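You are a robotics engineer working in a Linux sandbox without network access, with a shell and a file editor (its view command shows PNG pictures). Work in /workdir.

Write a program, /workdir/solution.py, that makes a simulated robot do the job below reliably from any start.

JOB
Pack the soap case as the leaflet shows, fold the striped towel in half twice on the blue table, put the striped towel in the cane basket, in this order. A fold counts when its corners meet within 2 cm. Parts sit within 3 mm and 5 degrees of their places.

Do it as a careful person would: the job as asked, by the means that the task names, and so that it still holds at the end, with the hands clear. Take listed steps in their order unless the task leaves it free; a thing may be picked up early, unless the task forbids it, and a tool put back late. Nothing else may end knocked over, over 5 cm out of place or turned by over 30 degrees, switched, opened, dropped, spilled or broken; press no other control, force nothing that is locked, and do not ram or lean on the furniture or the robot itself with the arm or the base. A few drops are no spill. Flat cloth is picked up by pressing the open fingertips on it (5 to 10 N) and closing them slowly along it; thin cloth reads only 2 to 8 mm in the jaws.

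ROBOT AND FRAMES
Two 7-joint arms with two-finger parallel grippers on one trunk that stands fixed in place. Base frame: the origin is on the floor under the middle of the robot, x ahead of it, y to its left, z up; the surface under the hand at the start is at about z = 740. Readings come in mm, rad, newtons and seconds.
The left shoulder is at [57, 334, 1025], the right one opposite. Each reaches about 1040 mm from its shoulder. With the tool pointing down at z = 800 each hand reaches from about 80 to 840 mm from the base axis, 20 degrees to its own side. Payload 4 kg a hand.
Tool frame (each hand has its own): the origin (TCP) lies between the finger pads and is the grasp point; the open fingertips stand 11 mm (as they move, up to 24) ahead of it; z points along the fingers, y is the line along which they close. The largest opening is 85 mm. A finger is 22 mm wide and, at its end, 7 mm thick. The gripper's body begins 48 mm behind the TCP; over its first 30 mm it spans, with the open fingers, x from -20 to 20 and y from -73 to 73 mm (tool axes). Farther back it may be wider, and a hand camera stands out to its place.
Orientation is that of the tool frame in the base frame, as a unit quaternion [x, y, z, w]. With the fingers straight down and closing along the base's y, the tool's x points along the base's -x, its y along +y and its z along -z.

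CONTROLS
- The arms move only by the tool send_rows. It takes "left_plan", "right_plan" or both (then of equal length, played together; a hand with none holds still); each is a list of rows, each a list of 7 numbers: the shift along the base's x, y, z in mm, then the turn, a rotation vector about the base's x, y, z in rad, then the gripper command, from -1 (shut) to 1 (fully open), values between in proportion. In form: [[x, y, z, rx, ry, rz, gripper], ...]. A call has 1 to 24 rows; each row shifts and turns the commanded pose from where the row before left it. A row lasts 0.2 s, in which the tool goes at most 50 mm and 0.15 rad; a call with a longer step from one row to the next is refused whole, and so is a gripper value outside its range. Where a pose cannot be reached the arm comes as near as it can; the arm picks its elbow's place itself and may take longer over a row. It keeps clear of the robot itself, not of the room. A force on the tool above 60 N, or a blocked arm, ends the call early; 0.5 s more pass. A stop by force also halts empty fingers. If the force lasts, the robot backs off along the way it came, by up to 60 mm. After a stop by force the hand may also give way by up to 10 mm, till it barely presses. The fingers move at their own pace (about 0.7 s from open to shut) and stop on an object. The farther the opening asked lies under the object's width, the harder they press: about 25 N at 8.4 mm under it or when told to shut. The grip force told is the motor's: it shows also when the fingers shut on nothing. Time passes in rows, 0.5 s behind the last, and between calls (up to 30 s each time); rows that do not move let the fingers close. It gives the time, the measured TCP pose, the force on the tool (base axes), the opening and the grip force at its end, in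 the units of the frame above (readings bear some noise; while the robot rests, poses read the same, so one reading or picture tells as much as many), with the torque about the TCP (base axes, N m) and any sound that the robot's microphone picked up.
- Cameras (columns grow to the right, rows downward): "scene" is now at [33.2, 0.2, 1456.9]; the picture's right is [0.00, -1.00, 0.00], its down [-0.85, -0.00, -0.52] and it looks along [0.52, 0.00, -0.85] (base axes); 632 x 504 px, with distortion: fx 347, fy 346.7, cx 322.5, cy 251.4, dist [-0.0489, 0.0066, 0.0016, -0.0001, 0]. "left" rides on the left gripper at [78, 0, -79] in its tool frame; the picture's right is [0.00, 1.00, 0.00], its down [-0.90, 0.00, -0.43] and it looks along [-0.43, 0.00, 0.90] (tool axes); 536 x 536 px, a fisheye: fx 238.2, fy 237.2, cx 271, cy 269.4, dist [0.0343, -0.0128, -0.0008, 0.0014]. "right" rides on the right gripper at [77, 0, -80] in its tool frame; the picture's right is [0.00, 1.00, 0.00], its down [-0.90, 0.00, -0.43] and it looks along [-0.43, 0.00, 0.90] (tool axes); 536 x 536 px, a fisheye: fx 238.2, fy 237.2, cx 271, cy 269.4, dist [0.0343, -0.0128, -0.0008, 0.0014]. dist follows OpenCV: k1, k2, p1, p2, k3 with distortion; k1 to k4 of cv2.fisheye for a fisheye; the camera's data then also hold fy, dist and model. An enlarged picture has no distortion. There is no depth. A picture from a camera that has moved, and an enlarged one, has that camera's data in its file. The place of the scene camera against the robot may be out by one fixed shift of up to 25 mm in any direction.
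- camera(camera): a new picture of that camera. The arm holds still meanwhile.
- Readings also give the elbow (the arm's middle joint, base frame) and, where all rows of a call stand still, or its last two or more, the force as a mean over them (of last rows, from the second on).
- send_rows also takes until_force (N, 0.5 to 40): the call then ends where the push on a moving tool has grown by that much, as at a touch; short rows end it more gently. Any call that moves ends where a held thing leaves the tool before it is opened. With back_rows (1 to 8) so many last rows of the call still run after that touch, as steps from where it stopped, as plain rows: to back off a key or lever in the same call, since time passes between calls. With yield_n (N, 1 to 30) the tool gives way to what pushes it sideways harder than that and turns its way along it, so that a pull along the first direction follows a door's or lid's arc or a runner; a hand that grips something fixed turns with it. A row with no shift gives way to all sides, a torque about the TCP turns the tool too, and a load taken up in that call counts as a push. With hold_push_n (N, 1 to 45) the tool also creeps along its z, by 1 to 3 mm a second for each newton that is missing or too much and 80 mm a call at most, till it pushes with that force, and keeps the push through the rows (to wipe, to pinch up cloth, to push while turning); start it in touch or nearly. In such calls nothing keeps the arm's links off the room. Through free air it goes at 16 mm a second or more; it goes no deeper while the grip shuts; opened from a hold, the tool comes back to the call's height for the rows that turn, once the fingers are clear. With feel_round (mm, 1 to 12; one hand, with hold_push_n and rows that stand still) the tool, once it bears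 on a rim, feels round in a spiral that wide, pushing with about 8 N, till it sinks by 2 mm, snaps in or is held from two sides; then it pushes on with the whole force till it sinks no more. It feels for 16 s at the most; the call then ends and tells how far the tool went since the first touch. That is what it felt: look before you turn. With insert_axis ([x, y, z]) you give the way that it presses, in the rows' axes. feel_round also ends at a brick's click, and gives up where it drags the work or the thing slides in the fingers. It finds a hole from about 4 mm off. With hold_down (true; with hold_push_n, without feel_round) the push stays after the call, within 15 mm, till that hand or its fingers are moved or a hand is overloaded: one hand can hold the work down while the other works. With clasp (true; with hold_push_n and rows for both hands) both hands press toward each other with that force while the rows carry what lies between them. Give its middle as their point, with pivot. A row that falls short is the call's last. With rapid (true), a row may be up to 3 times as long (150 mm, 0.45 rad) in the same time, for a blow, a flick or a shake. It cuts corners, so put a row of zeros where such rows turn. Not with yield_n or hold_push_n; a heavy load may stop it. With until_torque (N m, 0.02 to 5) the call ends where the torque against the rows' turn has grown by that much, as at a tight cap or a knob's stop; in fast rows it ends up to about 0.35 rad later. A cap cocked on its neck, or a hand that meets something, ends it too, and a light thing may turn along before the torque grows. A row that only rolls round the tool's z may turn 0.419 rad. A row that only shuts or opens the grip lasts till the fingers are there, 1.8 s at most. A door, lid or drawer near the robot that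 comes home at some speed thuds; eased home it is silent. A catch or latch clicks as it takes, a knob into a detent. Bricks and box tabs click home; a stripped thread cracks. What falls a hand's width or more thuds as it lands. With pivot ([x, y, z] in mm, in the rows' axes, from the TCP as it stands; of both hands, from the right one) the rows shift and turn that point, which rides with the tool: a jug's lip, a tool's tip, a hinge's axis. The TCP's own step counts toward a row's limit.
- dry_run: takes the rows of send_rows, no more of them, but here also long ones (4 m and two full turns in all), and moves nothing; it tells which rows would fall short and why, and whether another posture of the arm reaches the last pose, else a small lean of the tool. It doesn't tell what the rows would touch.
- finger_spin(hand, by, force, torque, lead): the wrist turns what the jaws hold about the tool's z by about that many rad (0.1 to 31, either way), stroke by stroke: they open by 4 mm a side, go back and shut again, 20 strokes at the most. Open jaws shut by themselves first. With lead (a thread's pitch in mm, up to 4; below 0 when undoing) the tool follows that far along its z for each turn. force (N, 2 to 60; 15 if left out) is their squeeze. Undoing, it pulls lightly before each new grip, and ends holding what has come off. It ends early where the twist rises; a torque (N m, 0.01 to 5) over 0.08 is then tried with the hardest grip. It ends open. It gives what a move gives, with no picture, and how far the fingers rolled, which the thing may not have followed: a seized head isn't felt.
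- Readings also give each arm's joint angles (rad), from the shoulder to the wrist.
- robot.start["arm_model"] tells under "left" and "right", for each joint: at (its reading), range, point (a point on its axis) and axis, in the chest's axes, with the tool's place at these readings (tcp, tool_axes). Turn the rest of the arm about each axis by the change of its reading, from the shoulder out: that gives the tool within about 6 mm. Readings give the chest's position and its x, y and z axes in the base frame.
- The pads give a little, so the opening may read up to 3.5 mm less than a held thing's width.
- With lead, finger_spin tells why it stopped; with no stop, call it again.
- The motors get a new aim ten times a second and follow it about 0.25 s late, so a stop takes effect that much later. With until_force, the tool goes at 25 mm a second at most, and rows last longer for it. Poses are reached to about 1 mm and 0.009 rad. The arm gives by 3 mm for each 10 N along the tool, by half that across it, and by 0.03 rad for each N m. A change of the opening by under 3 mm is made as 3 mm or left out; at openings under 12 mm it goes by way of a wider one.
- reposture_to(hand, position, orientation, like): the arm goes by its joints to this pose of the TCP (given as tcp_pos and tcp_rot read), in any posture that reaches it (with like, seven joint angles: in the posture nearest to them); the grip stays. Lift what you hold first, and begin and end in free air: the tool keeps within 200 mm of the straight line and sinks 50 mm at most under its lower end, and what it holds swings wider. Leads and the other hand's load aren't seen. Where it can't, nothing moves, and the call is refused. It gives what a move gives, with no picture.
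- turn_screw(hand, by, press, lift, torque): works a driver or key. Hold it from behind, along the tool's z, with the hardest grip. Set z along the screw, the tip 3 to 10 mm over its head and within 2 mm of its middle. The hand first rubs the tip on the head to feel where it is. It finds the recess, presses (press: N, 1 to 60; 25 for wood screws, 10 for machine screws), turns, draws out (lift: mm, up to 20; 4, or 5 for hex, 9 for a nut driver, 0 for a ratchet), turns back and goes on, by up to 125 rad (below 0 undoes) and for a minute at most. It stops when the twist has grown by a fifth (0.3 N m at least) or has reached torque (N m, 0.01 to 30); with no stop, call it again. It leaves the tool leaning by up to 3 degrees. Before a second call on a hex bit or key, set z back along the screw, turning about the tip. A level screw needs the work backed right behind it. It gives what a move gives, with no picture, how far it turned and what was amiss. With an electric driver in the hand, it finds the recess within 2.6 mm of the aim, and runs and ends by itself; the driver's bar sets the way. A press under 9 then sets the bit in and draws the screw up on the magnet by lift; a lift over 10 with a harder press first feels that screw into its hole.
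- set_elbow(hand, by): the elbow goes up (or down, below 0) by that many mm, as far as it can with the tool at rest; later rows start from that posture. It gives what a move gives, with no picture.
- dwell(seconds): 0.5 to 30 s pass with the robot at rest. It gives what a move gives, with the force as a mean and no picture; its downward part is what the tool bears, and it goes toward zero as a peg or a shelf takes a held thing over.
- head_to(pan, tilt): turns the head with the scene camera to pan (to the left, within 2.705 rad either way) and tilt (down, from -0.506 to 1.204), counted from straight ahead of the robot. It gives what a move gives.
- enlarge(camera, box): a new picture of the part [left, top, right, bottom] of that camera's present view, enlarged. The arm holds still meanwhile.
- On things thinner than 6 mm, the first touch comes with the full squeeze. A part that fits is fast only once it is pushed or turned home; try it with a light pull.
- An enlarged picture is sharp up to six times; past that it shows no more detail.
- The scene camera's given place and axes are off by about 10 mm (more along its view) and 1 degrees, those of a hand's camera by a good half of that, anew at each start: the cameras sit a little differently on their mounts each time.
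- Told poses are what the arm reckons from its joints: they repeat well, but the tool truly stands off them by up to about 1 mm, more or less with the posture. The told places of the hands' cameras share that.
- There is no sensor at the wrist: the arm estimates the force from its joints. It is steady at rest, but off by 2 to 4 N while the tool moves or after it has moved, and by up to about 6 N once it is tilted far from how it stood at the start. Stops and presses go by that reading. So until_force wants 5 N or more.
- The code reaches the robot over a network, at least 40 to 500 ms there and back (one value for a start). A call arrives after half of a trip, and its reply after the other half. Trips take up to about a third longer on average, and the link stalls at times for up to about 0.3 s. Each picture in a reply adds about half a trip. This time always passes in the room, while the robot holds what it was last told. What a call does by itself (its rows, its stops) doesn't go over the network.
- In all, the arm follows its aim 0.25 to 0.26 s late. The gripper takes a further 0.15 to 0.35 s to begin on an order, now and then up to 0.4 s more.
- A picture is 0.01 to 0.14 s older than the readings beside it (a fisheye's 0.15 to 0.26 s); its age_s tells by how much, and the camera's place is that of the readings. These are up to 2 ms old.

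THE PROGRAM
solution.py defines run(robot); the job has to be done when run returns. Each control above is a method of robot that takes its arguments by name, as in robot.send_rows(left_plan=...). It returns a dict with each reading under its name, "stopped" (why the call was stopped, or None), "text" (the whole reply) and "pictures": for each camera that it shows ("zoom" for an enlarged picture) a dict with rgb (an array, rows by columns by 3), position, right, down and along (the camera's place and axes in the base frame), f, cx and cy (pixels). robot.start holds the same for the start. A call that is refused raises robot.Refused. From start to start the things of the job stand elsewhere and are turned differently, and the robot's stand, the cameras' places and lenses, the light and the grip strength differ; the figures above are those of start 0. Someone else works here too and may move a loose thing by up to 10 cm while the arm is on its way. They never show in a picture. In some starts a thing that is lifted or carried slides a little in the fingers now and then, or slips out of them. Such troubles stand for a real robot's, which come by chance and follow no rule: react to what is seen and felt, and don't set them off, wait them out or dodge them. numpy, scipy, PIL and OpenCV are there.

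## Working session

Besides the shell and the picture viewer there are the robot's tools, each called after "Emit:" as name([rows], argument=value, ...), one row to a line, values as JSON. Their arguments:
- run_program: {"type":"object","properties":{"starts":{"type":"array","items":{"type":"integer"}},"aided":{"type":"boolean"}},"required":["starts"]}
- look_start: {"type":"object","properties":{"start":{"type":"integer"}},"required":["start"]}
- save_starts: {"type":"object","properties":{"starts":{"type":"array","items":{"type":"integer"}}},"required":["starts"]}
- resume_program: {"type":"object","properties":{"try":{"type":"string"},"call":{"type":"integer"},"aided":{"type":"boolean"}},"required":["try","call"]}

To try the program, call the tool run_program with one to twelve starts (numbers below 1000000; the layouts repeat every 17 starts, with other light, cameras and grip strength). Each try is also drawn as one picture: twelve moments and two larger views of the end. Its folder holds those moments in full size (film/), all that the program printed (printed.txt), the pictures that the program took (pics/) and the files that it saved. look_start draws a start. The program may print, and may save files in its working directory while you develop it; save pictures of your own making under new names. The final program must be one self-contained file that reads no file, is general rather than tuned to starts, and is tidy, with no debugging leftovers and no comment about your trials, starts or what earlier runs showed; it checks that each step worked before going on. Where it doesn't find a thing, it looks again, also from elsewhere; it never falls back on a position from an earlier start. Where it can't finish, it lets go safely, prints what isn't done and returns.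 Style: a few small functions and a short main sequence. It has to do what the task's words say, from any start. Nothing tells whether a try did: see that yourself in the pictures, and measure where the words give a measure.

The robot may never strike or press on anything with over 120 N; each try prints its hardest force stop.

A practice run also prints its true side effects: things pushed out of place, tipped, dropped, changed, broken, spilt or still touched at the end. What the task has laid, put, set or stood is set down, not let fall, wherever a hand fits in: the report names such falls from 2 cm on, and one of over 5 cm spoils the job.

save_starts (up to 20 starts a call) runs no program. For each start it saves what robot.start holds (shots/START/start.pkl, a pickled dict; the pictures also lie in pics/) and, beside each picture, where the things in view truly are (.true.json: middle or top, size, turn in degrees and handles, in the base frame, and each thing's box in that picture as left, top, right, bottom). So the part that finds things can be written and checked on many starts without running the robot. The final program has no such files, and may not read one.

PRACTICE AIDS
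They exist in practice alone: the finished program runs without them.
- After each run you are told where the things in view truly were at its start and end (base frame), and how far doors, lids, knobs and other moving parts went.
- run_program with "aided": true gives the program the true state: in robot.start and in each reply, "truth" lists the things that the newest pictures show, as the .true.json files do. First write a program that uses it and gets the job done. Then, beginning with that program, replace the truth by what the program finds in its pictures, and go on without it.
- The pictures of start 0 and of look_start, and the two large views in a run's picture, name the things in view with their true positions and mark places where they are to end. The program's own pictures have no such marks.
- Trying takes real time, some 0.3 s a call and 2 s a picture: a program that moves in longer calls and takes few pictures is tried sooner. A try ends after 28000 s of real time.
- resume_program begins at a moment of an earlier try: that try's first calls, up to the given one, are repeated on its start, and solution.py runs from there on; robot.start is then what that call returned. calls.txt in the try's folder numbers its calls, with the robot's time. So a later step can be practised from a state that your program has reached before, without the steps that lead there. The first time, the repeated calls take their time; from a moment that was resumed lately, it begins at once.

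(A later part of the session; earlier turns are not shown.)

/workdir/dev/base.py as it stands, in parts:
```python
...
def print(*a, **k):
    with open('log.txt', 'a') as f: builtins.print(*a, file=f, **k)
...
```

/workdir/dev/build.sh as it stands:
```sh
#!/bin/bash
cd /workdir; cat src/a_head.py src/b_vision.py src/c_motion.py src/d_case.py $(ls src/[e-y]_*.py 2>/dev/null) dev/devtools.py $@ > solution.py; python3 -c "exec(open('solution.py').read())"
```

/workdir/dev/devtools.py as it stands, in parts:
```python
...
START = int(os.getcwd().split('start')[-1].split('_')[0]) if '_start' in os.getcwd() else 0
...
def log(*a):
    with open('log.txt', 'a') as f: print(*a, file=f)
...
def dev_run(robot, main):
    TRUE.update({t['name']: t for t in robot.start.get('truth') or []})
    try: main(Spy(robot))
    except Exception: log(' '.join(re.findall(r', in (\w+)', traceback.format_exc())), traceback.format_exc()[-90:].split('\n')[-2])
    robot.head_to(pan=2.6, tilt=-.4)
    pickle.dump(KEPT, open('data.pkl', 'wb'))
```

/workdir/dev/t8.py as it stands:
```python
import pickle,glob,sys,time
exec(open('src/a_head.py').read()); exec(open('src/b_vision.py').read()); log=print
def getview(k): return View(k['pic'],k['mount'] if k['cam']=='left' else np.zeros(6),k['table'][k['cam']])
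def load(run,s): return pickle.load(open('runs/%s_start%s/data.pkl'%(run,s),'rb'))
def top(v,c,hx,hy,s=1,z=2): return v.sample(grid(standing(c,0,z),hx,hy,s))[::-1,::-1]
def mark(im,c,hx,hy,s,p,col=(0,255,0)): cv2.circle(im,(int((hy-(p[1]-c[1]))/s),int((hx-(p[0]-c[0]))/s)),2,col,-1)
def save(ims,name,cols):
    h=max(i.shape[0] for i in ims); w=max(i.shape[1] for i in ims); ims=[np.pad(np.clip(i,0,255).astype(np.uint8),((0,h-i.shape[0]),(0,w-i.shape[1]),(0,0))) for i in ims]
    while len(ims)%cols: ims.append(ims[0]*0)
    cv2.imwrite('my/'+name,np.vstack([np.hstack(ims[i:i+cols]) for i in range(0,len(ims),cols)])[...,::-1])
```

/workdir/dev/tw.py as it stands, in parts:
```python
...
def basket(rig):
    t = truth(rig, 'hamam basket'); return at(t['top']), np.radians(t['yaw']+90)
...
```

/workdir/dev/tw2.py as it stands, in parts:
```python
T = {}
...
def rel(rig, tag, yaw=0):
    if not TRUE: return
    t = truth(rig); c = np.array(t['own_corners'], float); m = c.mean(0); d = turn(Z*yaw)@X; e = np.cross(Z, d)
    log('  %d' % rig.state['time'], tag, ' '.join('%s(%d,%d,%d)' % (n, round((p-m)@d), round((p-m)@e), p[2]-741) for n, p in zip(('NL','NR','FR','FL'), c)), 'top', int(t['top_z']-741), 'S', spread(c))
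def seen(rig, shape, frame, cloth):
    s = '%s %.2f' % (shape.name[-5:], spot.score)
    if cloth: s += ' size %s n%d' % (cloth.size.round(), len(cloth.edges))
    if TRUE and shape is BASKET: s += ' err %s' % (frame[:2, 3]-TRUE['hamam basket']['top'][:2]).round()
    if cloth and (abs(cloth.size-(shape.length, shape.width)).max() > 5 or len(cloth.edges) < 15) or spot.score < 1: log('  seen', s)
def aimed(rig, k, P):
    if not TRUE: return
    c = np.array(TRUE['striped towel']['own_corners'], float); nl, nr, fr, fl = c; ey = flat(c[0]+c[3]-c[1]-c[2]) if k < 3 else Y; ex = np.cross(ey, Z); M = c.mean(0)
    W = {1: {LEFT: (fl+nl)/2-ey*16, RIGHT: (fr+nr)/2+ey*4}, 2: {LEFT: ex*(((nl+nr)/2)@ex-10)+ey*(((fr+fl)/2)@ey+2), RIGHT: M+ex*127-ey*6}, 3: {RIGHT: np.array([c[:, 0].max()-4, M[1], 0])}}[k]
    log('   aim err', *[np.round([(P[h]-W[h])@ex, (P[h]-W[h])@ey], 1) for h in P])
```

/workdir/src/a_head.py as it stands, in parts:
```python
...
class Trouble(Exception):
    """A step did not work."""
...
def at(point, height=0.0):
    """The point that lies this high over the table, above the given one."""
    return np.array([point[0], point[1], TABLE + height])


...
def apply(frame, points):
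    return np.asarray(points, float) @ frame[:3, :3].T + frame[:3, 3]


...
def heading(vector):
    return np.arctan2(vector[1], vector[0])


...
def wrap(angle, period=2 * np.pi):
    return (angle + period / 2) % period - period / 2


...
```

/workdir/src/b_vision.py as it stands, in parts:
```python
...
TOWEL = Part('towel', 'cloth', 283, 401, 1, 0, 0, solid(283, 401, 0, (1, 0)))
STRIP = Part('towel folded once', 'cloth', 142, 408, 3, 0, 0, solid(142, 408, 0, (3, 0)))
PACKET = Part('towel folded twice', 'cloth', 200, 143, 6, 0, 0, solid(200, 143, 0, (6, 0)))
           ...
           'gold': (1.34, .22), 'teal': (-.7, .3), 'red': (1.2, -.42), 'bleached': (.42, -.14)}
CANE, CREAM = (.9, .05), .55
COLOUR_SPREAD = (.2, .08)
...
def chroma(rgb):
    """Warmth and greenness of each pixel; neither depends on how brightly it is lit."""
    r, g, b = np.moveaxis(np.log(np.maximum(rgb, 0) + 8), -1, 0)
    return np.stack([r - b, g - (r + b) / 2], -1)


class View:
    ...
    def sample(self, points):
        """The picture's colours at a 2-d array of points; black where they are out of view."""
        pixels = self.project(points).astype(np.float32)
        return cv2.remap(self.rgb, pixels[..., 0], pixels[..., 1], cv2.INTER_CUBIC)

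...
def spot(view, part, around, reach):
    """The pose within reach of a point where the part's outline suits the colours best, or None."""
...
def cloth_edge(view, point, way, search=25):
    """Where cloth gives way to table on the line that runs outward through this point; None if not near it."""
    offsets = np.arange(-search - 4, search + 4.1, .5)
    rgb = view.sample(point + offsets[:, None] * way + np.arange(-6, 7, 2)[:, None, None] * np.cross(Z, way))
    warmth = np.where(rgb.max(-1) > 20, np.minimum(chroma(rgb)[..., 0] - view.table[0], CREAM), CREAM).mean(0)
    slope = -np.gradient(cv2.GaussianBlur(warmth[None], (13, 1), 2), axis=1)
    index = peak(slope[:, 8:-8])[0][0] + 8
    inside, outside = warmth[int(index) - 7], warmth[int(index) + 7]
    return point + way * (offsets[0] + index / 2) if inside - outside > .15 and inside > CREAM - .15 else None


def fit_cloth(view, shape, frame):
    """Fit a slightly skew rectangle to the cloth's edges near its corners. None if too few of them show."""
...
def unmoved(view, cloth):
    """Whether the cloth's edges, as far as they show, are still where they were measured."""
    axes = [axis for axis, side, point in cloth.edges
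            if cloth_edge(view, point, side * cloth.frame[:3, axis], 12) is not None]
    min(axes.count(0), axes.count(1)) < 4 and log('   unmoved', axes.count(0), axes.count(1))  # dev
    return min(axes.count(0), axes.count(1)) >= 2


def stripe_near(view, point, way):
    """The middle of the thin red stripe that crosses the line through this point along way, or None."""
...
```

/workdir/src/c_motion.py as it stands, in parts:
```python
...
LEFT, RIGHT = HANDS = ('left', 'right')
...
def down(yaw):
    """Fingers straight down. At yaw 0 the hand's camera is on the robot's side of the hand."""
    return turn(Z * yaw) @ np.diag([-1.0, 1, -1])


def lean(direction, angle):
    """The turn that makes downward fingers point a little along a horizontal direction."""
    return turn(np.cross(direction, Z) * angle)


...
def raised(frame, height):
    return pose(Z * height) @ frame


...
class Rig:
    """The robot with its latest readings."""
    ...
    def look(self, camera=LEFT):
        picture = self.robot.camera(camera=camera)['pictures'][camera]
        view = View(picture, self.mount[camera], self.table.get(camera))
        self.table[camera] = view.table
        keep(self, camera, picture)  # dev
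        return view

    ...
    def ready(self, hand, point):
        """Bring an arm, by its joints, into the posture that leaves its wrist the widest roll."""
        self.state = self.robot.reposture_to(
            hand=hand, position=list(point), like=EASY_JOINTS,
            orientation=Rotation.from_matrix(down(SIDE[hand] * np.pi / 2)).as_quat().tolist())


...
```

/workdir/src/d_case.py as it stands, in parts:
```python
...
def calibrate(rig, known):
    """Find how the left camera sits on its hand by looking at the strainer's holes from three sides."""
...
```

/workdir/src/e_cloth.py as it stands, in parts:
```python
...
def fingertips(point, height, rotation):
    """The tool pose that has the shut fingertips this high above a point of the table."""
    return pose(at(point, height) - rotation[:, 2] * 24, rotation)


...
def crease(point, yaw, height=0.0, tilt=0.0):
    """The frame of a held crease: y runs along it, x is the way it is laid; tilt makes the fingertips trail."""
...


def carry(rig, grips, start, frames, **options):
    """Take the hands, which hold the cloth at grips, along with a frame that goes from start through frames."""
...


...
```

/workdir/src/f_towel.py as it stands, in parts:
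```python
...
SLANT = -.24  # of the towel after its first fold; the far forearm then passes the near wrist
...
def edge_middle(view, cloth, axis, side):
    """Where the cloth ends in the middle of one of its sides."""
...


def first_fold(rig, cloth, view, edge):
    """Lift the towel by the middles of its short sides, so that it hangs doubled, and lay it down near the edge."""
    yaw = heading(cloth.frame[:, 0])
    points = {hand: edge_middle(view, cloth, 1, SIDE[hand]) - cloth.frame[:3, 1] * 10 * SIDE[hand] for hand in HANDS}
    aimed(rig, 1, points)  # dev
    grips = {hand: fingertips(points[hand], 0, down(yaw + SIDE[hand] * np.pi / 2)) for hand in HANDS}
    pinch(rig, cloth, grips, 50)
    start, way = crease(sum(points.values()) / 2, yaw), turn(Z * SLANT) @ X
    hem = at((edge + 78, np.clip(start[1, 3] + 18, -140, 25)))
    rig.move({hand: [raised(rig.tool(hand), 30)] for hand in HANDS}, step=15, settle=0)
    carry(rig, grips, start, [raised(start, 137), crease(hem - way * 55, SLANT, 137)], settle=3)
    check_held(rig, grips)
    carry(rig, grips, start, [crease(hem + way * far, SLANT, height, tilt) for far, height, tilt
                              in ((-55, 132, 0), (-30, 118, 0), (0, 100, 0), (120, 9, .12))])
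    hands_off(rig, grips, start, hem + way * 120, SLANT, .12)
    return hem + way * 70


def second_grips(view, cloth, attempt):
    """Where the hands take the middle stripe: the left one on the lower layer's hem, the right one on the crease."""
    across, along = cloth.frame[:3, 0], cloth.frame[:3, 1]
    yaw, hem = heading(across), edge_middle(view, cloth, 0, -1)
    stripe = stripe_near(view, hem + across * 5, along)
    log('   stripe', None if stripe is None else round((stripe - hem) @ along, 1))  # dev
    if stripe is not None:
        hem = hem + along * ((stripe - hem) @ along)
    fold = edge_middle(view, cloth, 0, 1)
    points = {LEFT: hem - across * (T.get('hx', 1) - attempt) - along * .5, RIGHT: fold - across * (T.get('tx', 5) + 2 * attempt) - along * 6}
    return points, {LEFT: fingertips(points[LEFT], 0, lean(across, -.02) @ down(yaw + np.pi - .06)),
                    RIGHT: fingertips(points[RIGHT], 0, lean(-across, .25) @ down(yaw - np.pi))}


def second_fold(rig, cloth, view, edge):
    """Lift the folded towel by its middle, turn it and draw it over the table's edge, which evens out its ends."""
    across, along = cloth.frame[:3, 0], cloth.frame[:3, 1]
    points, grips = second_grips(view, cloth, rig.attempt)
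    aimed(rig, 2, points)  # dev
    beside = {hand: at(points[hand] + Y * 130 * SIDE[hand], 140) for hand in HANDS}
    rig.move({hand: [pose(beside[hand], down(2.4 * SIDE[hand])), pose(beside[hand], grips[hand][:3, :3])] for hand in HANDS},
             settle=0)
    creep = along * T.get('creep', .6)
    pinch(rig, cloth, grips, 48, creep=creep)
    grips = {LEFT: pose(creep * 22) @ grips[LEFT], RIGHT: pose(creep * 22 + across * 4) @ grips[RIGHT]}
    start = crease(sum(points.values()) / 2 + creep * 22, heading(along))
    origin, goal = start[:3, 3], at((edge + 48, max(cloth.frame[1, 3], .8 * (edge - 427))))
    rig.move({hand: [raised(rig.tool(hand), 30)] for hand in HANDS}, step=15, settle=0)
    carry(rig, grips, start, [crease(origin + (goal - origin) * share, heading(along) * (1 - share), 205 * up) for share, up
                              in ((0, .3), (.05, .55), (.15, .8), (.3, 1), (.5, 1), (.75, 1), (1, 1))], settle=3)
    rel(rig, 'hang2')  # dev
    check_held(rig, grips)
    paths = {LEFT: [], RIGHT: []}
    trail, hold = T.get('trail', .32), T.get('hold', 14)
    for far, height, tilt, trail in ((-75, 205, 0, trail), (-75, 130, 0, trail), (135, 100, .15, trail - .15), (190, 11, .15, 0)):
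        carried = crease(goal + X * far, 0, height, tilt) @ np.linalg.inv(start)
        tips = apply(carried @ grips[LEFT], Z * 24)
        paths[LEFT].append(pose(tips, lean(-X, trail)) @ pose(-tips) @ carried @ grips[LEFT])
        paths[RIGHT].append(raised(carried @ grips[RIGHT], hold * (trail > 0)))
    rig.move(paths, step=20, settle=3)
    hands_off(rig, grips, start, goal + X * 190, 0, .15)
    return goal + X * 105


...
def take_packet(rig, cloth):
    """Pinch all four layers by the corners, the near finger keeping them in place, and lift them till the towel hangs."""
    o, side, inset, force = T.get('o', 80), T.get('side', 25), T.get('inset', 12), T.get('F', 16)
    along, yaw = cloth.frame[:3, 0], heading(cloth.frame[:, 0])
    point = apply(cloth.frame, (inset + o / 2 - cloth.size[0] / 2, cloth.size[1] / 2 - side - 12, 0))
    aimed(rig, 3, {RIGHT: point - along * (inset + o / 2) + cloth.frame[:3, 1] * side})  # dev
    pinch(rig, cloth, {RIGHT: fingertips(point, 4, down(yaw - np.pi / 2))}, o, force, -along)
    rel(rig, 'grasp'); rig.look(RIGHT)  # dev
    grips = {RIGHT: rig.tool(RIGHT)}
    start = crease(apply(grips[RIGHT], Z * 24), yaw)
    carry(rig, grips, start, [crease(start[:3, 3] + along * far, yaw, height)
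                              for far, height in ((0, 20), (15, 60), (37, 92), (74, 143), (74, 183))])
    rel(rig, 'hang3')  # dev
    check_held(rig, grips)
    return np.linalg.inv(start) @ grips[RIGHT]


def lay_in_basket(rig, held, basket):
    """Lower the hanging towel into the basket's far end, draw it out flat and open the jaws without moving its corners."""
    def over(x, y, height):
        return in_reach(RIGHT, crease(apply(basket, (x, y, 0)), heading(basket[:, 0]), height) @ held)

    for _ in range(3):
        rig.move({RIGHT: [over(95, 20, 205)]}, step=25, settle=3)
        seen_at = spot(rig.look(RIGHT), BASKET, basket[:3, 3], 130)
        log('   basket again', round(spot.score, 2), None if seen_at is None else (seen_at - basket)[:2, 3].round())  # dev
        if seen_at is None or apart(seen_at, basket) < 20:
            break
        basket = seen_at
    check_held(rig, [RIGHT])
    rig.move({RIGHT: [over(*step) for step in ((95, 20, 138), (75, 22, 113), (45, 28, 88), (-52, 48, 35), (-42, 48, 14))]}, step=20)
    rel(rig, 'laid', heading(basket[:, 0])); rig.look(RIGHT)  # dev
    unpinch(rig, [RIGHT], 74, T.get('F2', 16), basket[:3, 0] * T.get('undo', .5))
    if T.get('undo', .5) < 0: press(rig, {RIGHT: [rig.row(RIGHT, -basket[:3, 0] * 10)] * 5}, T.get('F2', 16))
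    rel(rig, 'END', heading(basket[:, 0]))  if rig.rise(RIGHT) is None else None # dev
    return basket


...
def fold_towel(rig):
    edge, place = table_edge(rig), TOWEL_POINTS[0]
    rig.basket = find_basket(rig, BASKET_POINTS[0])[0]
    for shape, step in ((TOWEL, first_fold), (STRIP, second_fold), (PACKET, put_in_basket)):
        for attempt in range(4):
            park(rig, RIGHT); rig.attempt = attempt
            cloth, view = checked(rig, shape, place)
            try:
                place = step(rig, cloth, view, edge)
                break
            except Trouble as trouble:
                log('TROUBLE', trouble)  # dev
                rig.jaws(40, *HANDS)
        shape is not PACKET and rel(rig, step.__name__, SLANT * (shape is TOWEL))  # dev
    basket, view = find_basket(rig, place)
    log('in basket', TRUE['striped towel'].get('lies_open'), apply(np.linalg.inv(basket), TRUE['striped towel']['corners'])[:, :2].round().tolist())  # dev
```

View /workdir/my/a6.png

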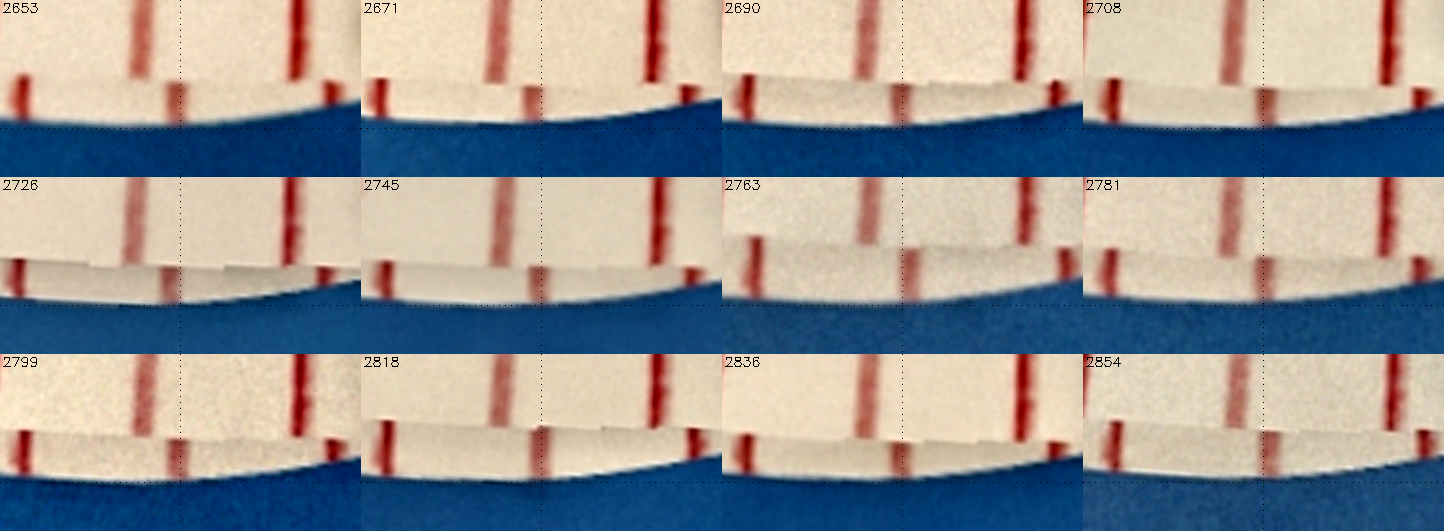

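```bash
cd /workdir
python3 - <<'E'
p='src/f_towel.py'; s=open(p).read()
i=s.index('def second_grips('); j=s.index('def second_fold(')
s=s[:i]+'''def second_grips(view, cloth):
    """Where the hands take the middle stripe: the right one on the crease, the left one on the lower layer's hem,
    which lies bare there by a few mm."""
    across, along = cloth.frame[:3, 0], cloth.frame[:3, 1]
    hem, fold = edge_middle(view, cloth, 0, -1), edge_middle(view, cloth, 0, 1)
    stripes = stripe_near(view, hem + across * 5, along), stripe_near(view, fold - across * 8, along)
    if any(stripe is None for stripe in stripes):
        raise Trouble("the towel's middle stripe does not show")
    hems = [cloth_edge(view, stripes[0] + along * 27 * side, -across, 15) for side in (1, -1)]
    if any(point is None for point in hems):
        raise Trouble("the towel's hem does not show")
    tips = hems[0] + across * (T.get('cover', 3) + 3), hems[1] + across * T.get('cover', 3)
    points = {LEFT: sum(tips) / 2 - across * 11, RIGHT: stripes[1] + along * T.get('ot', -3)}
    log('   hem', [round((p - hem) @ across, 1) for p in hems], 'twist %.2f' % wrap(heading(tips[0] - tips[1]) - heading(along)))  # dev
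    return points, {LEFT: fingertips(points[LEFT], 0, lean(across, -T.get('lean', .02)) @ down(heading(tips[0] - tips[1]) + np.pi / 2)),
                    RIGHT: fingertips(points[RIGHT], 0, lean(-across, .25) @ down(heading(across) - np.pi))}


'''+s[j:]
s=s.replace("second_grips(view, cloth, rig.attempt)","second_grips(view, cloth)").replace("; rig.attempt = attempt","")
s=s.replace("""    carry(rig, grips, start, [raised(start, 137), crease(hem - way * 55, SLANT, 137)], settle=3)""","""    t1 = T.get('t1', 0)
    carry(rig, grips, start, [raised(start, 137), crease(hem - way * 55, SLANT, 137, t1)], settle=3)""")
s=s.replace("((-55, 132, 0), (-30, 118, 0), (0, 100, 0), (120, 9, .12))","((-55, 132, t1), (-30, 118, t1), (0, 100, t1), (120, 9, .12))")
s=s.replace("    aimed(rig, 1, points)  # dev\n","")
s=s.replace("    aimed(rig, 3, {RIGHT: point - along * (inset + o / 2) + cloth.frame[:3, 1] * side})  # dev\n","")
s=s.replace("T.get('side', 25)","T.get('side', 24)").replace("T.get('F', 16)","T.get('F', 13)").replace("T.get('F2', 16)","T.get('F2', 13)")
s=s.replace("((95, 20, 138), (75, 22, 113), (45, 28, 88), (-52, 48, 35), (-42, 48, 14))","((70, 15, 138), (50, 17, 113), (20, 22, 88), (-77, 42, 35), (-67, 42, 14))").replace("over(95, 20, 205)","over(70, 15, 205)")
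s=s.replace("basket[:3, 0] * T.get('undo', .5))","basket[:3, 0] * T.get('undo', -1))")
import re
s=re.sub(r"    if T.get\('undo', .5\) < 0:.*\n","",s)
s=s.replace("    rel(rig, 'laid', heading(basket[:, 0])); rig.look(RIGHT)  # dev\n","    rig.look(RIGHT)  # dev\n")
s=s.replace("    rel(rig, 'grasp'); rig.look(RIGHT)  # dev\n","    rig.look(RIGHT)  # dev\n")
s=s.replace("    log('   basket again', round(spot.score, 2), None if seen_at is None else (seen_at - basket)[:2, 3].round())  # dev\n","    spot.score < .9 and log('   basket again', round(spot.score, 2), None if seen_at is None else (seen_at - basket)[:2, 3].round())  # dev\n")
open(p,'w').write(s)
p='dev/tw2.py'; s=open(p).read()
s=s.replace("len(cloth.edges) < 15) or spot.score < 1","len(cloth.edges) < 13) or spot.score < .9")
open(p,'w').write(s)
E
sed -i "s/min(axes.count(0), axes.count(1)) < 4 and/min(axes.count(0), axes.count(1)) < 3 and/" src/b_vision.py
cat > dev/m3.py <<'E'
def main(robot):
    rig = Rig(robot); V = START//17 % 12
    T.update(t1=[0, .25, .45][V % 3], cover=[2.2, 3.5][V % 2], creep=[0, .5][V//2 % 2], ot=[-1, -4][V//6], undo=[-1, -.5][V//3 % 2]); log(V, *T.values())
    rig.ready(RIGHT, (420, -380, 1040)); rig.ready(LEFT, (520, 340, 1040))
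    calibrate(rig, {}); fold_towel(rig)
def run(robot): dev_run(robot, main)
E
dev/build.sh dev/tw2.py dev/m3.py
cat > dev/t13.py <<'E'
exec(open('dev/t8.py').read())
import glob
for d in sorted(glob.glob('runs/048_*')):
  s=d[-4:]; K=load('048',s)
  for k in K:
    if 'find_cloth' not in k['tag']: continue
    v=getview(k); t=k['truth']['striped towel']; sh=TOWEL if t['lies_open']>.8 else STRIP if t['lies_open']>.4 else PACKET
    f=spot(v,sh,at(t['centre']),100); cl=f is not None and fit_cloth(v,sh,f)
    if cl and len(cl.edges)<14:
        o=[]
        for axis, side, end, back in product((0, 1), (1, -1), (1, -1), (18, 36)):
            h=cl.size/2; p=apply(cl.frame,np.r_[np.where(np.arange(2) == axis, side * h, end * (h - back)), sh.top]); w=side*cl.frame[:3,axis]
            if cloth_edge(v,p,w,16) is None: o.append((axis,side,(chroma(v.sample(p+np.array([-14,-7,-3.5,3.5,7,14])[None,:,None]*w))[0,:,0]-v.table[0]).round(2).tolist()))
        print(s,sh.name[-5:],o[:2])
E
python3 dev/t13.py | head -12;  python3 -c "
print([2856+V*17+l for V,l in enumerate((2,5,8,11,14,0,3,7,12,16,6,4))])"
```

```text
2653 twice [(0, -1, [0.4099999964237213, 0.4000000059604645, 0.3700000047683716, -0.009999999776482582, 0.0, -0.009999999776482582]), (0, -1, [0.4000000059604645, 0.38999998569488525, 0.38999998569488525, 0.17000000178813934, -0.009999999776482582, -0.029999999329447746])]
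2708 towel [(0, -1, [0.4399999976158142, 0.4099999964237213, 0.30000001192092896, -0.029999999329447746, -0.029999999329447746, -0.029999999329447746]), (1, -1, [0.4399999976158142, 0.3400000035762787, 0.14000000059604645, -0.009999999776482582, -0.019999999552965164, -0.009999999776482582])]
2745  once [(0, -1, [0.4099999964237213, 0.3799999952316284, 0.33000001311302185, 0.0, 0.0, 0.009999999776482582]), (1, 1, [0.5099999904632568, 0.5, 0.5, 0.5299999713897705, 0.8500000238418579, 1.2100000381469727])]
2763 towel [(0, 1, [0.44999998807907104, 0.7699999809265137, 0.25, 0.28999999165534973, 0.28999999165534973, 0.20000000298023224]), (0, 1, [1.090000033378601, 1.059999942779541, 1.0499999523162842, 0.4300000071525574, 0.4699999988079071, 0.36000001430511475])]
2763 twice [(0, 1, [0.3700000047683716, 0.3499999940395355, 0.3700000047683716, 0.029999999329447746, -0.07999999821186066, -0.05999999865889549]), (1, -1, [0.3400000035762787, -0.09000000357627869, -0.10000000149011612, -0.03999999910593033, -0.05999999865889549, -0.07000000029802322])]
2799 twice [(0, -1, [0.3799999952316284, 0.38999998569488525, 0.3799999952316284, -0.05000000074505806, -0.019999999552965164, -0.019999999552965164]), (0, -1, [0.41999998688697815, 0.41999998688697815, 0.38999998569488525, 0.05000000074505806, -0.009999999776482582, -0.019999999552965164])]
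2836 twice [(0, -1, [0.49000000953674316, 0.49000000953674316, 0.49000000953674316, 0.4399999976158142, 0.20999999344348907, -0.029999999329447746]), (0, -1, [0.36000001430511475, 0.3400000035762787, 0.36000001430511475, 0.3700000047683716, 0.3199999928474426, -0.03999999910593033])]
[2858, 2878, 2898, 2918, 2938, 2941, 2961, 2982, 3004, 3025, 3032, 3047]
```

```bash
cd /workdir && sed -i "s/inside > CREAM - .15/inside > CREAM \/ 2/; s/CANE, CREAM = (.9, .05), .55/CANE, CREAM = (.9, .05), .5/" src/b_vision.py && dev/build.sh dev/tw2.py dev/m3.py && python3 dev/t13.py | cut -c1-60
```

```text
2763 towel [(0, 1, [0.44999998807907104, 0.7400000095367432,
```

Emit:
run_program(starts=[2858,2878,2898,2918,2938,2941,2961,2982,3004,3025,3032,3047], aided=true)

```text
start 2858: the program ran to its end; ended at 167 s after 78 calls; force stops 0; side effects: none; picture: runs/049_start2858/film.png
truly, at the start (base frame, mm): copper soap case middle [592.0, 217.0, 756.0], turned -88.0 degrees; soap strainer middle [460.0, 210.0, 761.0], turned -83.0 degrees; laurel soap middle [662.0, 383.0, 757.0], turned -109.0 degrees; rose soap middle [531.0, 425.0, 757.0], turned -54.0 degrees; pumice stone middle [444.0, 364.0, 757.0], turned 18.0 degrees; henna pot middle [701.0, 440.0, 757.0], turned 90.0 degrees; copper case lid middle [752.0, 269.0, 769.0], turned -87.0 degrees; striped towel middle [599.0, -119.0, 741.0], its own corners [[448.0, 84.0, 741.0], [464.0, -317.0, 741.0], [742.0, -316.0, 741.0], [725.0, 85.0, 741.0]], 100% lying open; blue table top [750.0, -70.0, 740.0], turned -90.0 degrees; hamam basket top [655.0, -466.0, 745.0], turned -81.0 degrees; cane basket middle [655.0, -466.0, 760.0], turned -81.0 degrees
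truly, at the end (base frame, mm): copper soap case middle [592.0, 217.0, 756.0], turned -88.0 degrees; soap strainer middle [460.0, 210.0, 761.0], turned -83.0 degrees; laurel soap middle [662.0, 383.0, 757.0], turned -109.0 degrees; rose soap middle [531.0, 425.0, 757.0], turned -54.0 degrees; pumice stone middle [444.0, 364.0, 757.0], turned 18.0 degrees; copper case lid middle [752.0, 269.0, 769.0], turned -87.0 degrees; striped towel middle [671.0, -464.0, 751.0], its own corners [[606.0, -391.0, 746.0], [590.0, -396.0, 748.0], [592.0, -394.0, 747.0], [595.0, -397.0, 746.0]], 25% lying open; blue table top [750.0, -70.0, 740.0], turned -90.0 degrees; hamam basket top [655.0, -466.0, 745.0], turned -81.0 degrees; cane basket middle [655.0, -466.0, 760.0], turned -81.0 degrees

start 2878: the program ran to its end; ended at 175 s after 83 calls; force stops 0; side effects: none; picture: runs/049_start2878/film.png
truly, at the start (base frame, mm): copper soap case middle [550.0, 194.0, 756.0], turned 87.0 degrees; soap strainer middle [416.0, 240.0, 761.0], turned -97.0 degrees; laurel soap middle [443.0, 425.0, 757.0], turned -107.0 degrees; rose soap middle [628.0, 340.0, 757.0], turned -164.0 degrees; pumice stone middle [716.0, 350.0, 757.0], turned -43.0 degrees; henna pot middle [512.0, 373.0, 757.0], turned 172.0 degrees; copper case lid middle [685.0, 169.0, 769.0], turned -70.0 degrees; striped towel middle [536.0, -146.0, 741.0], its own corners [[374.0, 48.0, 741.0], [412.0, -351.0, 741.0], [689.0, -335.0, 741.0], [649.0, 63.0, 741.0]], 100% lying open; blue table top [700.0, -120.0, 740.0], turned -90.0 degrees; hamam basket top [624.0, -521.0, 745.0], turned -67.0 degrees; cane basket middle [624.0, -521.0, 760.0], turned -67.0 degrees
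truly, at the end (base frame, mm): copper soap case middle [550.0, 194.0, 756.0], turned 87.0 degrees; soap strainer middle [416.0, 240.0, 761.0], turned -97.0 degrees; laurel soap middle [443.0, 425.0, 757.0], turned -107.0 degrees; rose soap middle [628.0, 340.0, 757.0], turned -164.0 degrees; henna pot middle [512.0, 373.0, 757.0], turned 172.0 degrees; copper case lid middle [685.0, 169.0, 769.0], turned -70.0 degrees; striped towel middle [601.0, -518.0, 755.0], its own corners [[532.0, -482.0, 748.0], [528.0, -491.0, 746.0], [530.0, -487.0, 748.0], [537.0, -494.0, 747.0]], 22% lying open; blue table top [700.0, -120.0, 740.0], turned -90.0 degrees; hamam basket top [624.0, -521.0, 745.0], turned -67.0 degrees; cane basket middle [624.0, -521.0, 760.0], turned -67.0 degrees

start 2898: the program ran to its end; ended at 143 s after 75 calls; force stops 0; side effects: none; picture: runs/049_start2898/film.png
truly, at the start (base frame, mm): copper soap case middle [539.0, 154.0, 756.0], turned -87.0 degrees; soap strainer middle [435.0, 165.0, 761.0], turned -97.0 degrees; laurel soap middle [749.0, 412.0, 757.0], turned -21.0 degrees; rose soap middle [604.0, 386.0, 757.0], turned 101.0 degrees; pumice stone middle [540.0, 321.0, 757.0], turned -22.0 degrees; henna pot middle [666.0, 335.0, 757.0], turned 7.0 degrees; copper case lid middle [674.0, 178.0, 769.0], turned -83.0 degrees; striped towel middle [560.0, -150.0, 741.0], its own corners [[393.0, 40.0, 741.0], [441.0, -358.0, 741.0], [718.0, -335.0, 741.0], [669.0, 63.0, 741.0]], 100% lying open; blue table top [700.0, -120.0, 740.0], turned -90.0 degrees; hamam basket top [581.0, -533.0, 745.0], turned -73.0 degrees; leaflet middle [882.0, 113.0, 873.0], turned -97.0 degrees
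truly, at the end (base frame, mm): copper soap case middle [539.0, 154.0, 756.0], turned -87.0 degrees; soap strainer middle [435.0, 165.0, 761.0], turned -97.0 degrees; rose soap middle [604.0, 386.0, 757.0], turned 101.0 degrees; pumice stone middle [540.0, 321.0, 757.0], turned -22.0 degrees; henna pot middle [666.0, 335.0, 757.0], turned 7.0 degrees; copper case lid middle [674.0, 178.0, 769.0], turned -83.0 degrees; striped towel middle [557.0, -525.0, 753.0], its own corners [[478.0, -486.0, 746.0], [471.0, -502.0, 748.0], [472.0, -498.0, 748.0], [474.0, -499.0, 747.0]], 24% lying open; blue table top [700.0, -120.0, 740.0], turned -90.0 degrees; hamam basket top [581.0, -533.0, 745.0], turned -73.0 degrees; cane basket middle [581.0, -533.0, 760.0], turned -73.0 degrees

start 2918: the program ran to its end; ended at 149 s after 72 calls; force stops 0; side effects: none; picture: runs/049_start2918/film.png
truly, at the start (base frame, mm): copper soap case middle [589.0, 248.0, 756.0], turned -75.0 degrees; soap strainer middle [430.0, 254.0, 761.0], turned -122.0 degrees; laurel soap middle [397.0, 443.0, 757.0], turned -2.0 degrees; rose soap middle [580.0, 443.0, 757.0], turned -36.0 degrees; pumice stone middle [678.0, 500.0, 757.0], turned -173.0 degrees; henna pot middle [515.0, 385.0, 757.0], turned -86.0 degrees; copper case lid middle [729.0, 295.0, 769.0], turned 95.0 degrees; striped towel middle [579.0, -69.0, 741.0], its own corners [[418.0, 126.0, 741.0], [455.0, -274.0, 741.0], [731.0, -259.0, 741.0], [693.0, 139.0, 741.0]], 100% lying open; blue table top [700.0, -20.0, 740.0], turned -90.0 degrees; hamam basket top [614.0, -440.0, 745.0], turned -117.0 degrees
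truly, at the end (base frame, mm): copper soap case middle [589.0, 248.0, 756.0], turned -75.0 degrees; soap strainer middle [430.0, 254.0, 761.0], turned -122.0 degrees; laurel soap middle [397.0, 443.0, 757.0], turned -2.0 degrees; henna pot middle [515.0, 385.0, 757.0], turned -86.0 degrees; copper case lid middle [729.0, 295.0, 769.0], turned 95.0 degrees; striped towel middle [588.0, -424.0, 756.0], its own corners [[562.0, -348.0, 746.0], [571.0, -337.0, 749.0], [556.0, -337.0, 746.0], [547.0, -355.0, 746.0]], 23% lying open; blue table top [700.0, -20.0, 740.0], turned -90.0 degrees; hamam basket top [621.0, -444.0, 745.0], turned -119.0 degrees; cane basket middle [621.0, -444.0, 760.0], turned -119.0 degrees

start 2938: the program ran to its end; ended at 197 s after 81 calls; force stops 0; side effects: none; picture: runs/049_start2938/film.png
truly, at the start (base frame, mm): copper soap case middle [592.0, 254.0, 756.0], turned -84.0 degrees; soap strainer middle [454.0, 246.0, 761.0], turned -87.0 degrees; laurel soap middle [557.0, 419.0, 757.0], turned 50.0 degrees; rose soap middle [572.0, 507.0, 757.0], turned -144.0 degrees; pumice stone middle [659.0, 467.0, 757.0], turned 88.0 degrees; henna pot middle [437.0, 391.0, 757.0], turned 78.0 degrees; copper case lid middle [754.0, 284.0, 769.0], turned -83.0 degrees; striped towel middle [599.0, -44.0, 741.0], its own corners [[452.0, 162.0, 741.0], [460.0, -239.0, 741.0], [737.0, -244.0, 741.0], [729.0, 157.0, 741.0]], 100% lying open; blue table top [750.0, -20.0, 740.0], turned -90.0 degrees; hamam basket top [732.0, -414.0, 745.0], turned -101.0 degrees; cane basket middle [732.0, -414.0, 760.0], turned -101.0 degrees
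truly, at the end (base frame, mm): copper soap case middle [592.0, 254.0, 756.0], turned -84.0 degrees; soap strainer middle [454.0, 246.0, 761.0], turned -87.0 degrees; laurel soap middle [557.0, 419.0, 757.0], turned 50.0 degrees; rose soap middle [572.0, 507.0, 757.0], turned -144.0 degrees; henna pot middle [437.0, 391.0, 757.0], turned 78.0 degrees; copper case lid middle [754.0, 284.0, 769.0], turned -83.0 degrees; striped towel middle [721.0, -398.0, 752.0], its own corners [[664.0, -320.0, 746.0], [634.0, -343.0, 747.0], [655.0, -331.0, 749.0], [639.0, -341.0, 748.0]], 25% lying open; blue table top [750.0, -20.0, 740.0], turned -90.0 degrees; hamam basket top [732.0, -414.0, 745.0], turned -101.0 degrees; cane basket middle [732.0, -414.0, 760.0], turned -101.0 degrees

start 2941: the program ran to its end; ended at 150 s after 71 calls; force stops 0; side effects: none; picture: runs/049_start2941/film.png
truly, at the start (base frame, mm): copper soap case middle [551.0, 253.0, 756.0], turned -86.0 degrees; soap strainer middle [434.0, 226.0, 761.0], turned -87.0 degrees; laurel soap middle [609.0, 495.0, 757.0], turned 88.0 degrees; rose soap middle [688.0, 474.0, 757.0], turned 161.0 degrees; pumice stone middle [716.0, 380.0, 757.0], turned -65.0 degrees; henna pot middle [366.0, 207.0, 757.0], turned 81.0 degrees; copper case lid middle [733.0, 247.0, 769.0], turned -90.0 degrees; striped towel middle [547.0, -65.0, 741.0], its own corners [[410.0, 145.0, 748.0], [401.0, -255.0, 741.0], [678.0, -271.0, 741.0], [686.0, 130.0, 741.0]], 100% lying open; blue table top [700.0, -20.0, 740.0], turned -90.0 degrees; hamam basket top [604.0, -418.0, 745.0], turned -89.0 degrees; cane basket middle [604.0, -418.0, 760.0], turned -89.0 degrees
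truly, at the end (base frame, mm): copper soap case middle [551.0, 253.0, 756.0], turned -86.0 degrees; soap strainer middle [434.0, 226.0, 761.0], turned -87.0 degrees; henna pot middle [366.0, 207.0, 757.0], turned 81.0 degrees; copper case lid middle [733.0, 247.0, 769.0], turned -90.0 degrees; striped towel middle [575.0, -395.0, 754.0], its own corners [[513.0, -336.0, 746.0], [503.0, -341.0, 747.0], [510.0, -332.0, 748.0], [514.0, -348.0, 748.0]], 22% lying open; blue table top [700.0, -20.0, 740.0], turned -90.0 degrees; hamam basket top [604.0, -418.0, 745.0], turned -89.0 degrees; cane basket middle [604.0, -418.0, 760.0], turned -89.0 degrees

start 2961: the program ran to its end; ended at 156 s after 77 calls; force stops 0; side effects: none; picture: runs/049_start2961/film.png
truly, at the start (base frame, mm): copper soap case middle [598.0, 331.0, 756.0], turned -93.0 degrees; soap strainer middle [463.0, 303.0, 761.0], turned 115.0 degrees; laurel soap middle [531.0, 466.0, 757.0], turned -72.0 degrees; rose soap middle [513.0, 555.0, 757.0], turned -40.0 degrees; pumice stone middle [610.0, 552.0, 757.0], turned 90.0 degrees; henna pot middle [443.0, 484.0, 757.0], turned 111.0 degrees; copper case lid middle [746.0, 337.0, 769.0], turned -100.0 degrees; striped towel middle [653.0, -6.0, 741.0], its own corners [[502.0, 197.0, 741.0], [518.0, -204.0, 741.0], [796.0, -203.0, 741.0], [779.0, 198.0, 741.0]], 100% lying open; blue table top [750.0, 30.0, 740.0], turned -90.0 degrees; hamam basket top [573.0, -345.0, 745.0], turned -84.0 degrees; leaflet middle [922.0, 396.0, 873.0], turned -91.0 degrees
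truly, at the end (base frame, mm): copper soap case middle [598.0, 331.0, 756.0], turned -93.0 degrees; soap strainer middle [463.0, 303.0, 761.0], turned 115.0 degrees; laurel soap middle [531.0, 466.0, 757.0], turned -72.0 degrees; rose soap middle [513.0, 555.0, 757.0], turned -40.0 degrees; henna pot middle [443.0, 484.0, 757.0], turned 111.0 degrees; copper case lid middle [746.0, 337.0, 769.0], turned -100.0 degrees; striped towel middle [553.0, -335.0, 755.0], its own corners [[493.0, -282.0, 746.0], [489.0, -292.0, 746.0], [490.0, -290.0, 746.0], [495.0, -295.0, 746.0]], 22% lying open; blue table top [750.0, 30.0, 740.0], turned -90.0 degrees; hamam basket top [573.0, -345.0, 745.0], turned -84.0 degrees; cane basket middle [573.0, -345.0, 760.0], turned -84.0 degrees

start 2982: the program ran to its end; ended at 177 s after 80 calls; force stops 0; side effects: none; picture: runs/049_start2982/film.png
truly, at the start (base frame, mm): copper soap case middle [597.0, 360.0, 756.0], turned -86.0 degrees; soap strainer middle [479.0, 360.0, 761.0], turned -109.0 degrees; laurel soap middle [562.0, 544.0, 757.0], turned 179.0 degrees; rose soap middle [734.0, 557.0, 757.0], turned 60.0 degrees; pumice stone middle [445.0, 528.0, 757.0], turned 8.0 degrees; henna pot middle [625.0, 554.0, 757.0], turned -151.0 degrees; copper case lid middle [732.0, 356.0, 769.0], turned -109.0 degrees; striped towel middle [600.0, 1.0, 741.0], its own corners [[441.0, 198.0, 741.0], [473.0, -202.0, 741.0], [750.0, -190.0, 741.0], [718.0, 209.0, 741.0]], 100% lying open; blue table top [750.0, 30.0, 740.0], turned -90.0 degrees; hamam basket top [680.0, -337.0, 745.0], turned -94.0 degrees
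truly, at the end (base frame, mm): copper soap case middle [597.0, 360.0, 756.0], turned -86.0 degrees; soap strainer middle [479.0, 360.0, 761.0], turned -109.0 degrees; laurel soap middle [562.0, 544.0, 757.0], turned 179.0 degrees; pumice stone middle [445.0, 528.0, 757.0], turned 8.0 degrees; copper case lid middle [732.0, 356.0, 769.0], turned -109.0 degrees; striped towel middle [654.0, -331.0, 754.0], its own corners [[600.0, -264.0, 747.0], [596.0, -272.0, 750.0], [597.0, -272.0, 748.0], [600.0, -274.0, 747.0]], 22% lying open; blue table top [750.0, 30.0, 740.0], turned -90.0 degrees; hamam basket top [680.0, -337.0, 745.0], turned -94.0 degrees; cane basket middle [680.0, -337.0, 760.0], turned -94.0 degrees

start 3004: the program ran to its end; ended at 161 s after 76 calls; force stops 0; side effects: none; picture: runs/049_start3004/film.png
truly, at the start (base frame, mm): copper soap case middle [561.0, 268.0, 756.0], turned -88.0 degrees; soap strainer middle [438.0, 326.0, 761.0], turned -87.0 degrees; laurel soap middle [561.0, 397.0, 757.0], turned -87.0 degrees; rose soap middle [515.0, 510.0, 757.0], turned -37.0 degrees; pumice stone middle [653.0, 439.0, 757.0], turned -3.0 degrees; henna pot middle [718.0, 461.0, 757.0], turned -87.0 degrees; copper case lid middle [671.0, 265.0, 769.0], turned -89.0 degrees; striped towel middle [604.0, -62.0, 741.0], its own corners [[438.0, 128.0, 741.0], [485.0, -270.0, 741.0], [761.0, -247.0, 741.0], [714.0, 151.0, 741.0]], 100% lying open; blue table top [700.0, -20.0, 740.0], turned -90.0 degrees; hamam basket top [653.0, -432.0, 745.0], turned -103.0 degrees
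truly, at the end (base frame, mm): copper soap case middle [561.0, 268.0, 756.0], turned -88.0 degrees; soap strainer middle [438.0, 326.0, 761.0], turned -87.0 degrees; laurel soap middle [561.0, 397.0, 757.0], turned -87.0 degrees; copper case lid middle [671.0, 265.0, 769.0], turned -89.0 degrees; striped towel middle [678.0, -431.0, 754.0], its own corners [[735.0, -368.0, 746.0], [591.0, -355.0, 750.0], [596.0, -350.0, 748.0], [597.0, -356.0, 746.0]], 25% lying open; blue table top [700.0, -20.0, 740.0], turned -90.0 degrees; hamam basket top [653.0, -432.0, 745.0], turned -103.0 degrees; cane basket middle [653.0, -432.0, 760.0], turned -103.0 degrees

start 3025: the program ran to its end; ended at 158 s after 73 calls; force stops 0; side effects: none; picture: runs/049_start3025/film.png
truly, at the start (base frame, mm): copper soap case middle [591.0, 302.0, 756.0], turned -89.0 degrees; soap strainer middle [437.0, 235.0, 761.0], turned 119.0 degrees; laurel soap middle [458.0, 396.0, 757.0], turned 101.0 degrees; rose soap middle [537.0, 437.0, 757.0], turned 122.0 degrees; pumice stone middle [455.0, 482.0, 757.0], turned 86.0 degrees; henna pot middle [618.0, 509.0, 757.0], turned -173.0 degrees; copper case lid middle [708.0, 363.0, 769.0], turned -80.0 degrees; striped towel middle [586.0, -70.0, 741.0], its own corners [[445.0, 139.0, 741.0], [443.0, -262.0, 741.0], [720.0, -274.0, 741.0], [722.0, 127.0, 741.0]], 100% lying open; blue table top [700.0, -20.0, 740.0], turned -90.0 degrees; hamam basket top [576.0, -428.0, 745.0], turned -91.0 degrees
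truly, at the end (base frame, mm): copper soap case middle [591.0, 302.0, 756.0], turned -89.0 degrees; soap strainer middle [437.0, 235.0, 761.0], turned 119.0 degrees; laurel soap middle [458.0, 396.0, 757.0], turned 101.0 degrees; rose soap middle [537.0, 437.0, 757.0], turned 122.0 degrees; pumice stone middle [455.0, 482.0, 757.0], turned 86.0 degrees; copper case lid middle [708.0, 363.0, 769.0], turned -80.0 degrees; striped towel middle [566.0, -420.0, 752.0], its own corners [[480.0, -365.0, 746.0], [476.0, -368.0, 751.0], [476.0, -357.0, 748.0], [480.0, -371.0, 748.0]], 26% lying open; blue table top [700.0, -20.0, 740.0], turned -90.0 degrees; hamam basket top [576.0, -428.0, 745.0], turned -91.0 degrees; cane basket middle [576.0, -428.0, 760.0], turned -91.0 degrees

start 3032: the program ran to its end; ended at 166 s after 78 calls; force stops 0; side effects: none; picture: runs/049_start3032/film.png
truly, at the start (base frame, mm): copper soap case middle [564.0, 241.0, 756.0], turned -85.0 degrees; soap strainer middle [410.0, 264.0, 761.0], turned -81.0 degrees; laurel soap middle [720.0, 509.0, 757.0], turned 87.0 degrees; rose soap middle [678.0, 423.0, 757.0], turned 146.0 degrees; pumice stone middle [522.0, 394.0, 757.0], turned 14.0 degrees; henna pot middle [439.0, 457.0, 757.0], turned 161.0 degrees; copper case lid middle [727.0, 264.0, 769.0], turned -77.0 degrees; striped towel middle [563.0, -69.0, 741.0], its own corners [[407.0, 130.0, 741.0], [433.0, -270.0, 741.0], [710.0, -263.0, 741.0], [685.0, 137.0, 741.0]], 100% lying open; blue table top [700.0, -20.0, 740.0], turned -90.0 degrees; hamam basket top [618.0, -430.0, 745.0], turned -64.0 degrees; leaflet middle [920.0, 291.0, 873.0], turned -87.0 degrees
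truly, at the end (base frame, mm): copper soap case middle [564.0, 241.0, 756.0], turned -85.0 degrees; soap strainer middle [410.0, 264.0, 761.0], turned -81.0 degrees; pumice stone middle [522.0, 394.0, 757.0], turned 14.0 degrees; henna pot middle [439.0, 457.0, 757.0], turned 161.0 degrees; copper case lid middle [727.0, 264.0, 769.0], turned -77.0 degrees; striped towel middle [578.0, -427.0, 754.0], its own corners [[501.0, -401.0, 746.0], [495.0, -401.0, 748.0], [495.0, -398.0, 747.0], [499.0, -403.0, 746.0]], 23% lying open; blue table top [700.0, -20.0, 740.0], turned -90.0 degrees; hamam basket top [618.0, -430.0, 745.0], turned -64.0 degrees; cane basket middle [618.0, -430.0, 760.0], turned -64.0 degrees

start 3047: the program ran to its end; ended at 154 s after 78 calls; force stops 0; side effects: none; picture: runs/049_start3047/film.png
truly, at the start (base frame, mm): copper soap case middle [604.0, 452.0, 756.0], turned -171.0 degrees; soap strainer middle [535.0, 155.0, 761.0], turned 7.0 degrees; laurel soap middle [531.0, 298.0, 757.0], turned -133.0 degrees; rose soap middle [756.0, 441.0, 757.0], turned 122.0 degrees; pumice stone middle [808.0, 344.0, 757.0], turned -121.0 degrees; henna pot middle [732.0, 341.0, 757.0], turned 23.0 degrees; copper case lid middle [719.0, 194.0, 769.0], turned 88.0 degrees; striped towel middle [620.0, -111.0, 741.0], its own corners [[466.0, 90.0, 741.0], [488.0, -311.0, 741.0], [765.0, -306.0, 741.0], [743.0, 95.0, 741.0]], 100% lying open; blue table top [750.0, -70.0, 740.0], turned -90.0 degrees; hamam basket top [683.0, -460.0, 745.0], turned -87.0 degrees
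truly, at the end (base frame, mm): copper soap case middle [604.0, 452.0, 756.0], turned -171.0 degrees; soap strainer middle [535.0, 155.0, 761.0], turned 7.0 degrees; laurel soap middle [531.0, 298.0, 757.0], turned -133.0 degrees; henna pot middle [732.0, 341.0, 757.0], turned 23.0 degrees; copper case lid middle [719.0, 194.0, 769.0], turned 88.0 degrees; striped towel middle [660.0, -457.0, 755.0], its own corners [[599.0, -390.0, 747.0], [584.0, -402.0, 746.0], [589.0, -399.0, 747.0], [593.0, -399.0, 746.0]], 23% lying open; blue table top [750.0, -70.0, 740.0], turned -90.0 degrees; hamam basket top [683.0, -460.0, 745.0], turned -87.0 degrees; cane basket middle [683.0, -460.0, 760.0], turned -87.0 degrees
```

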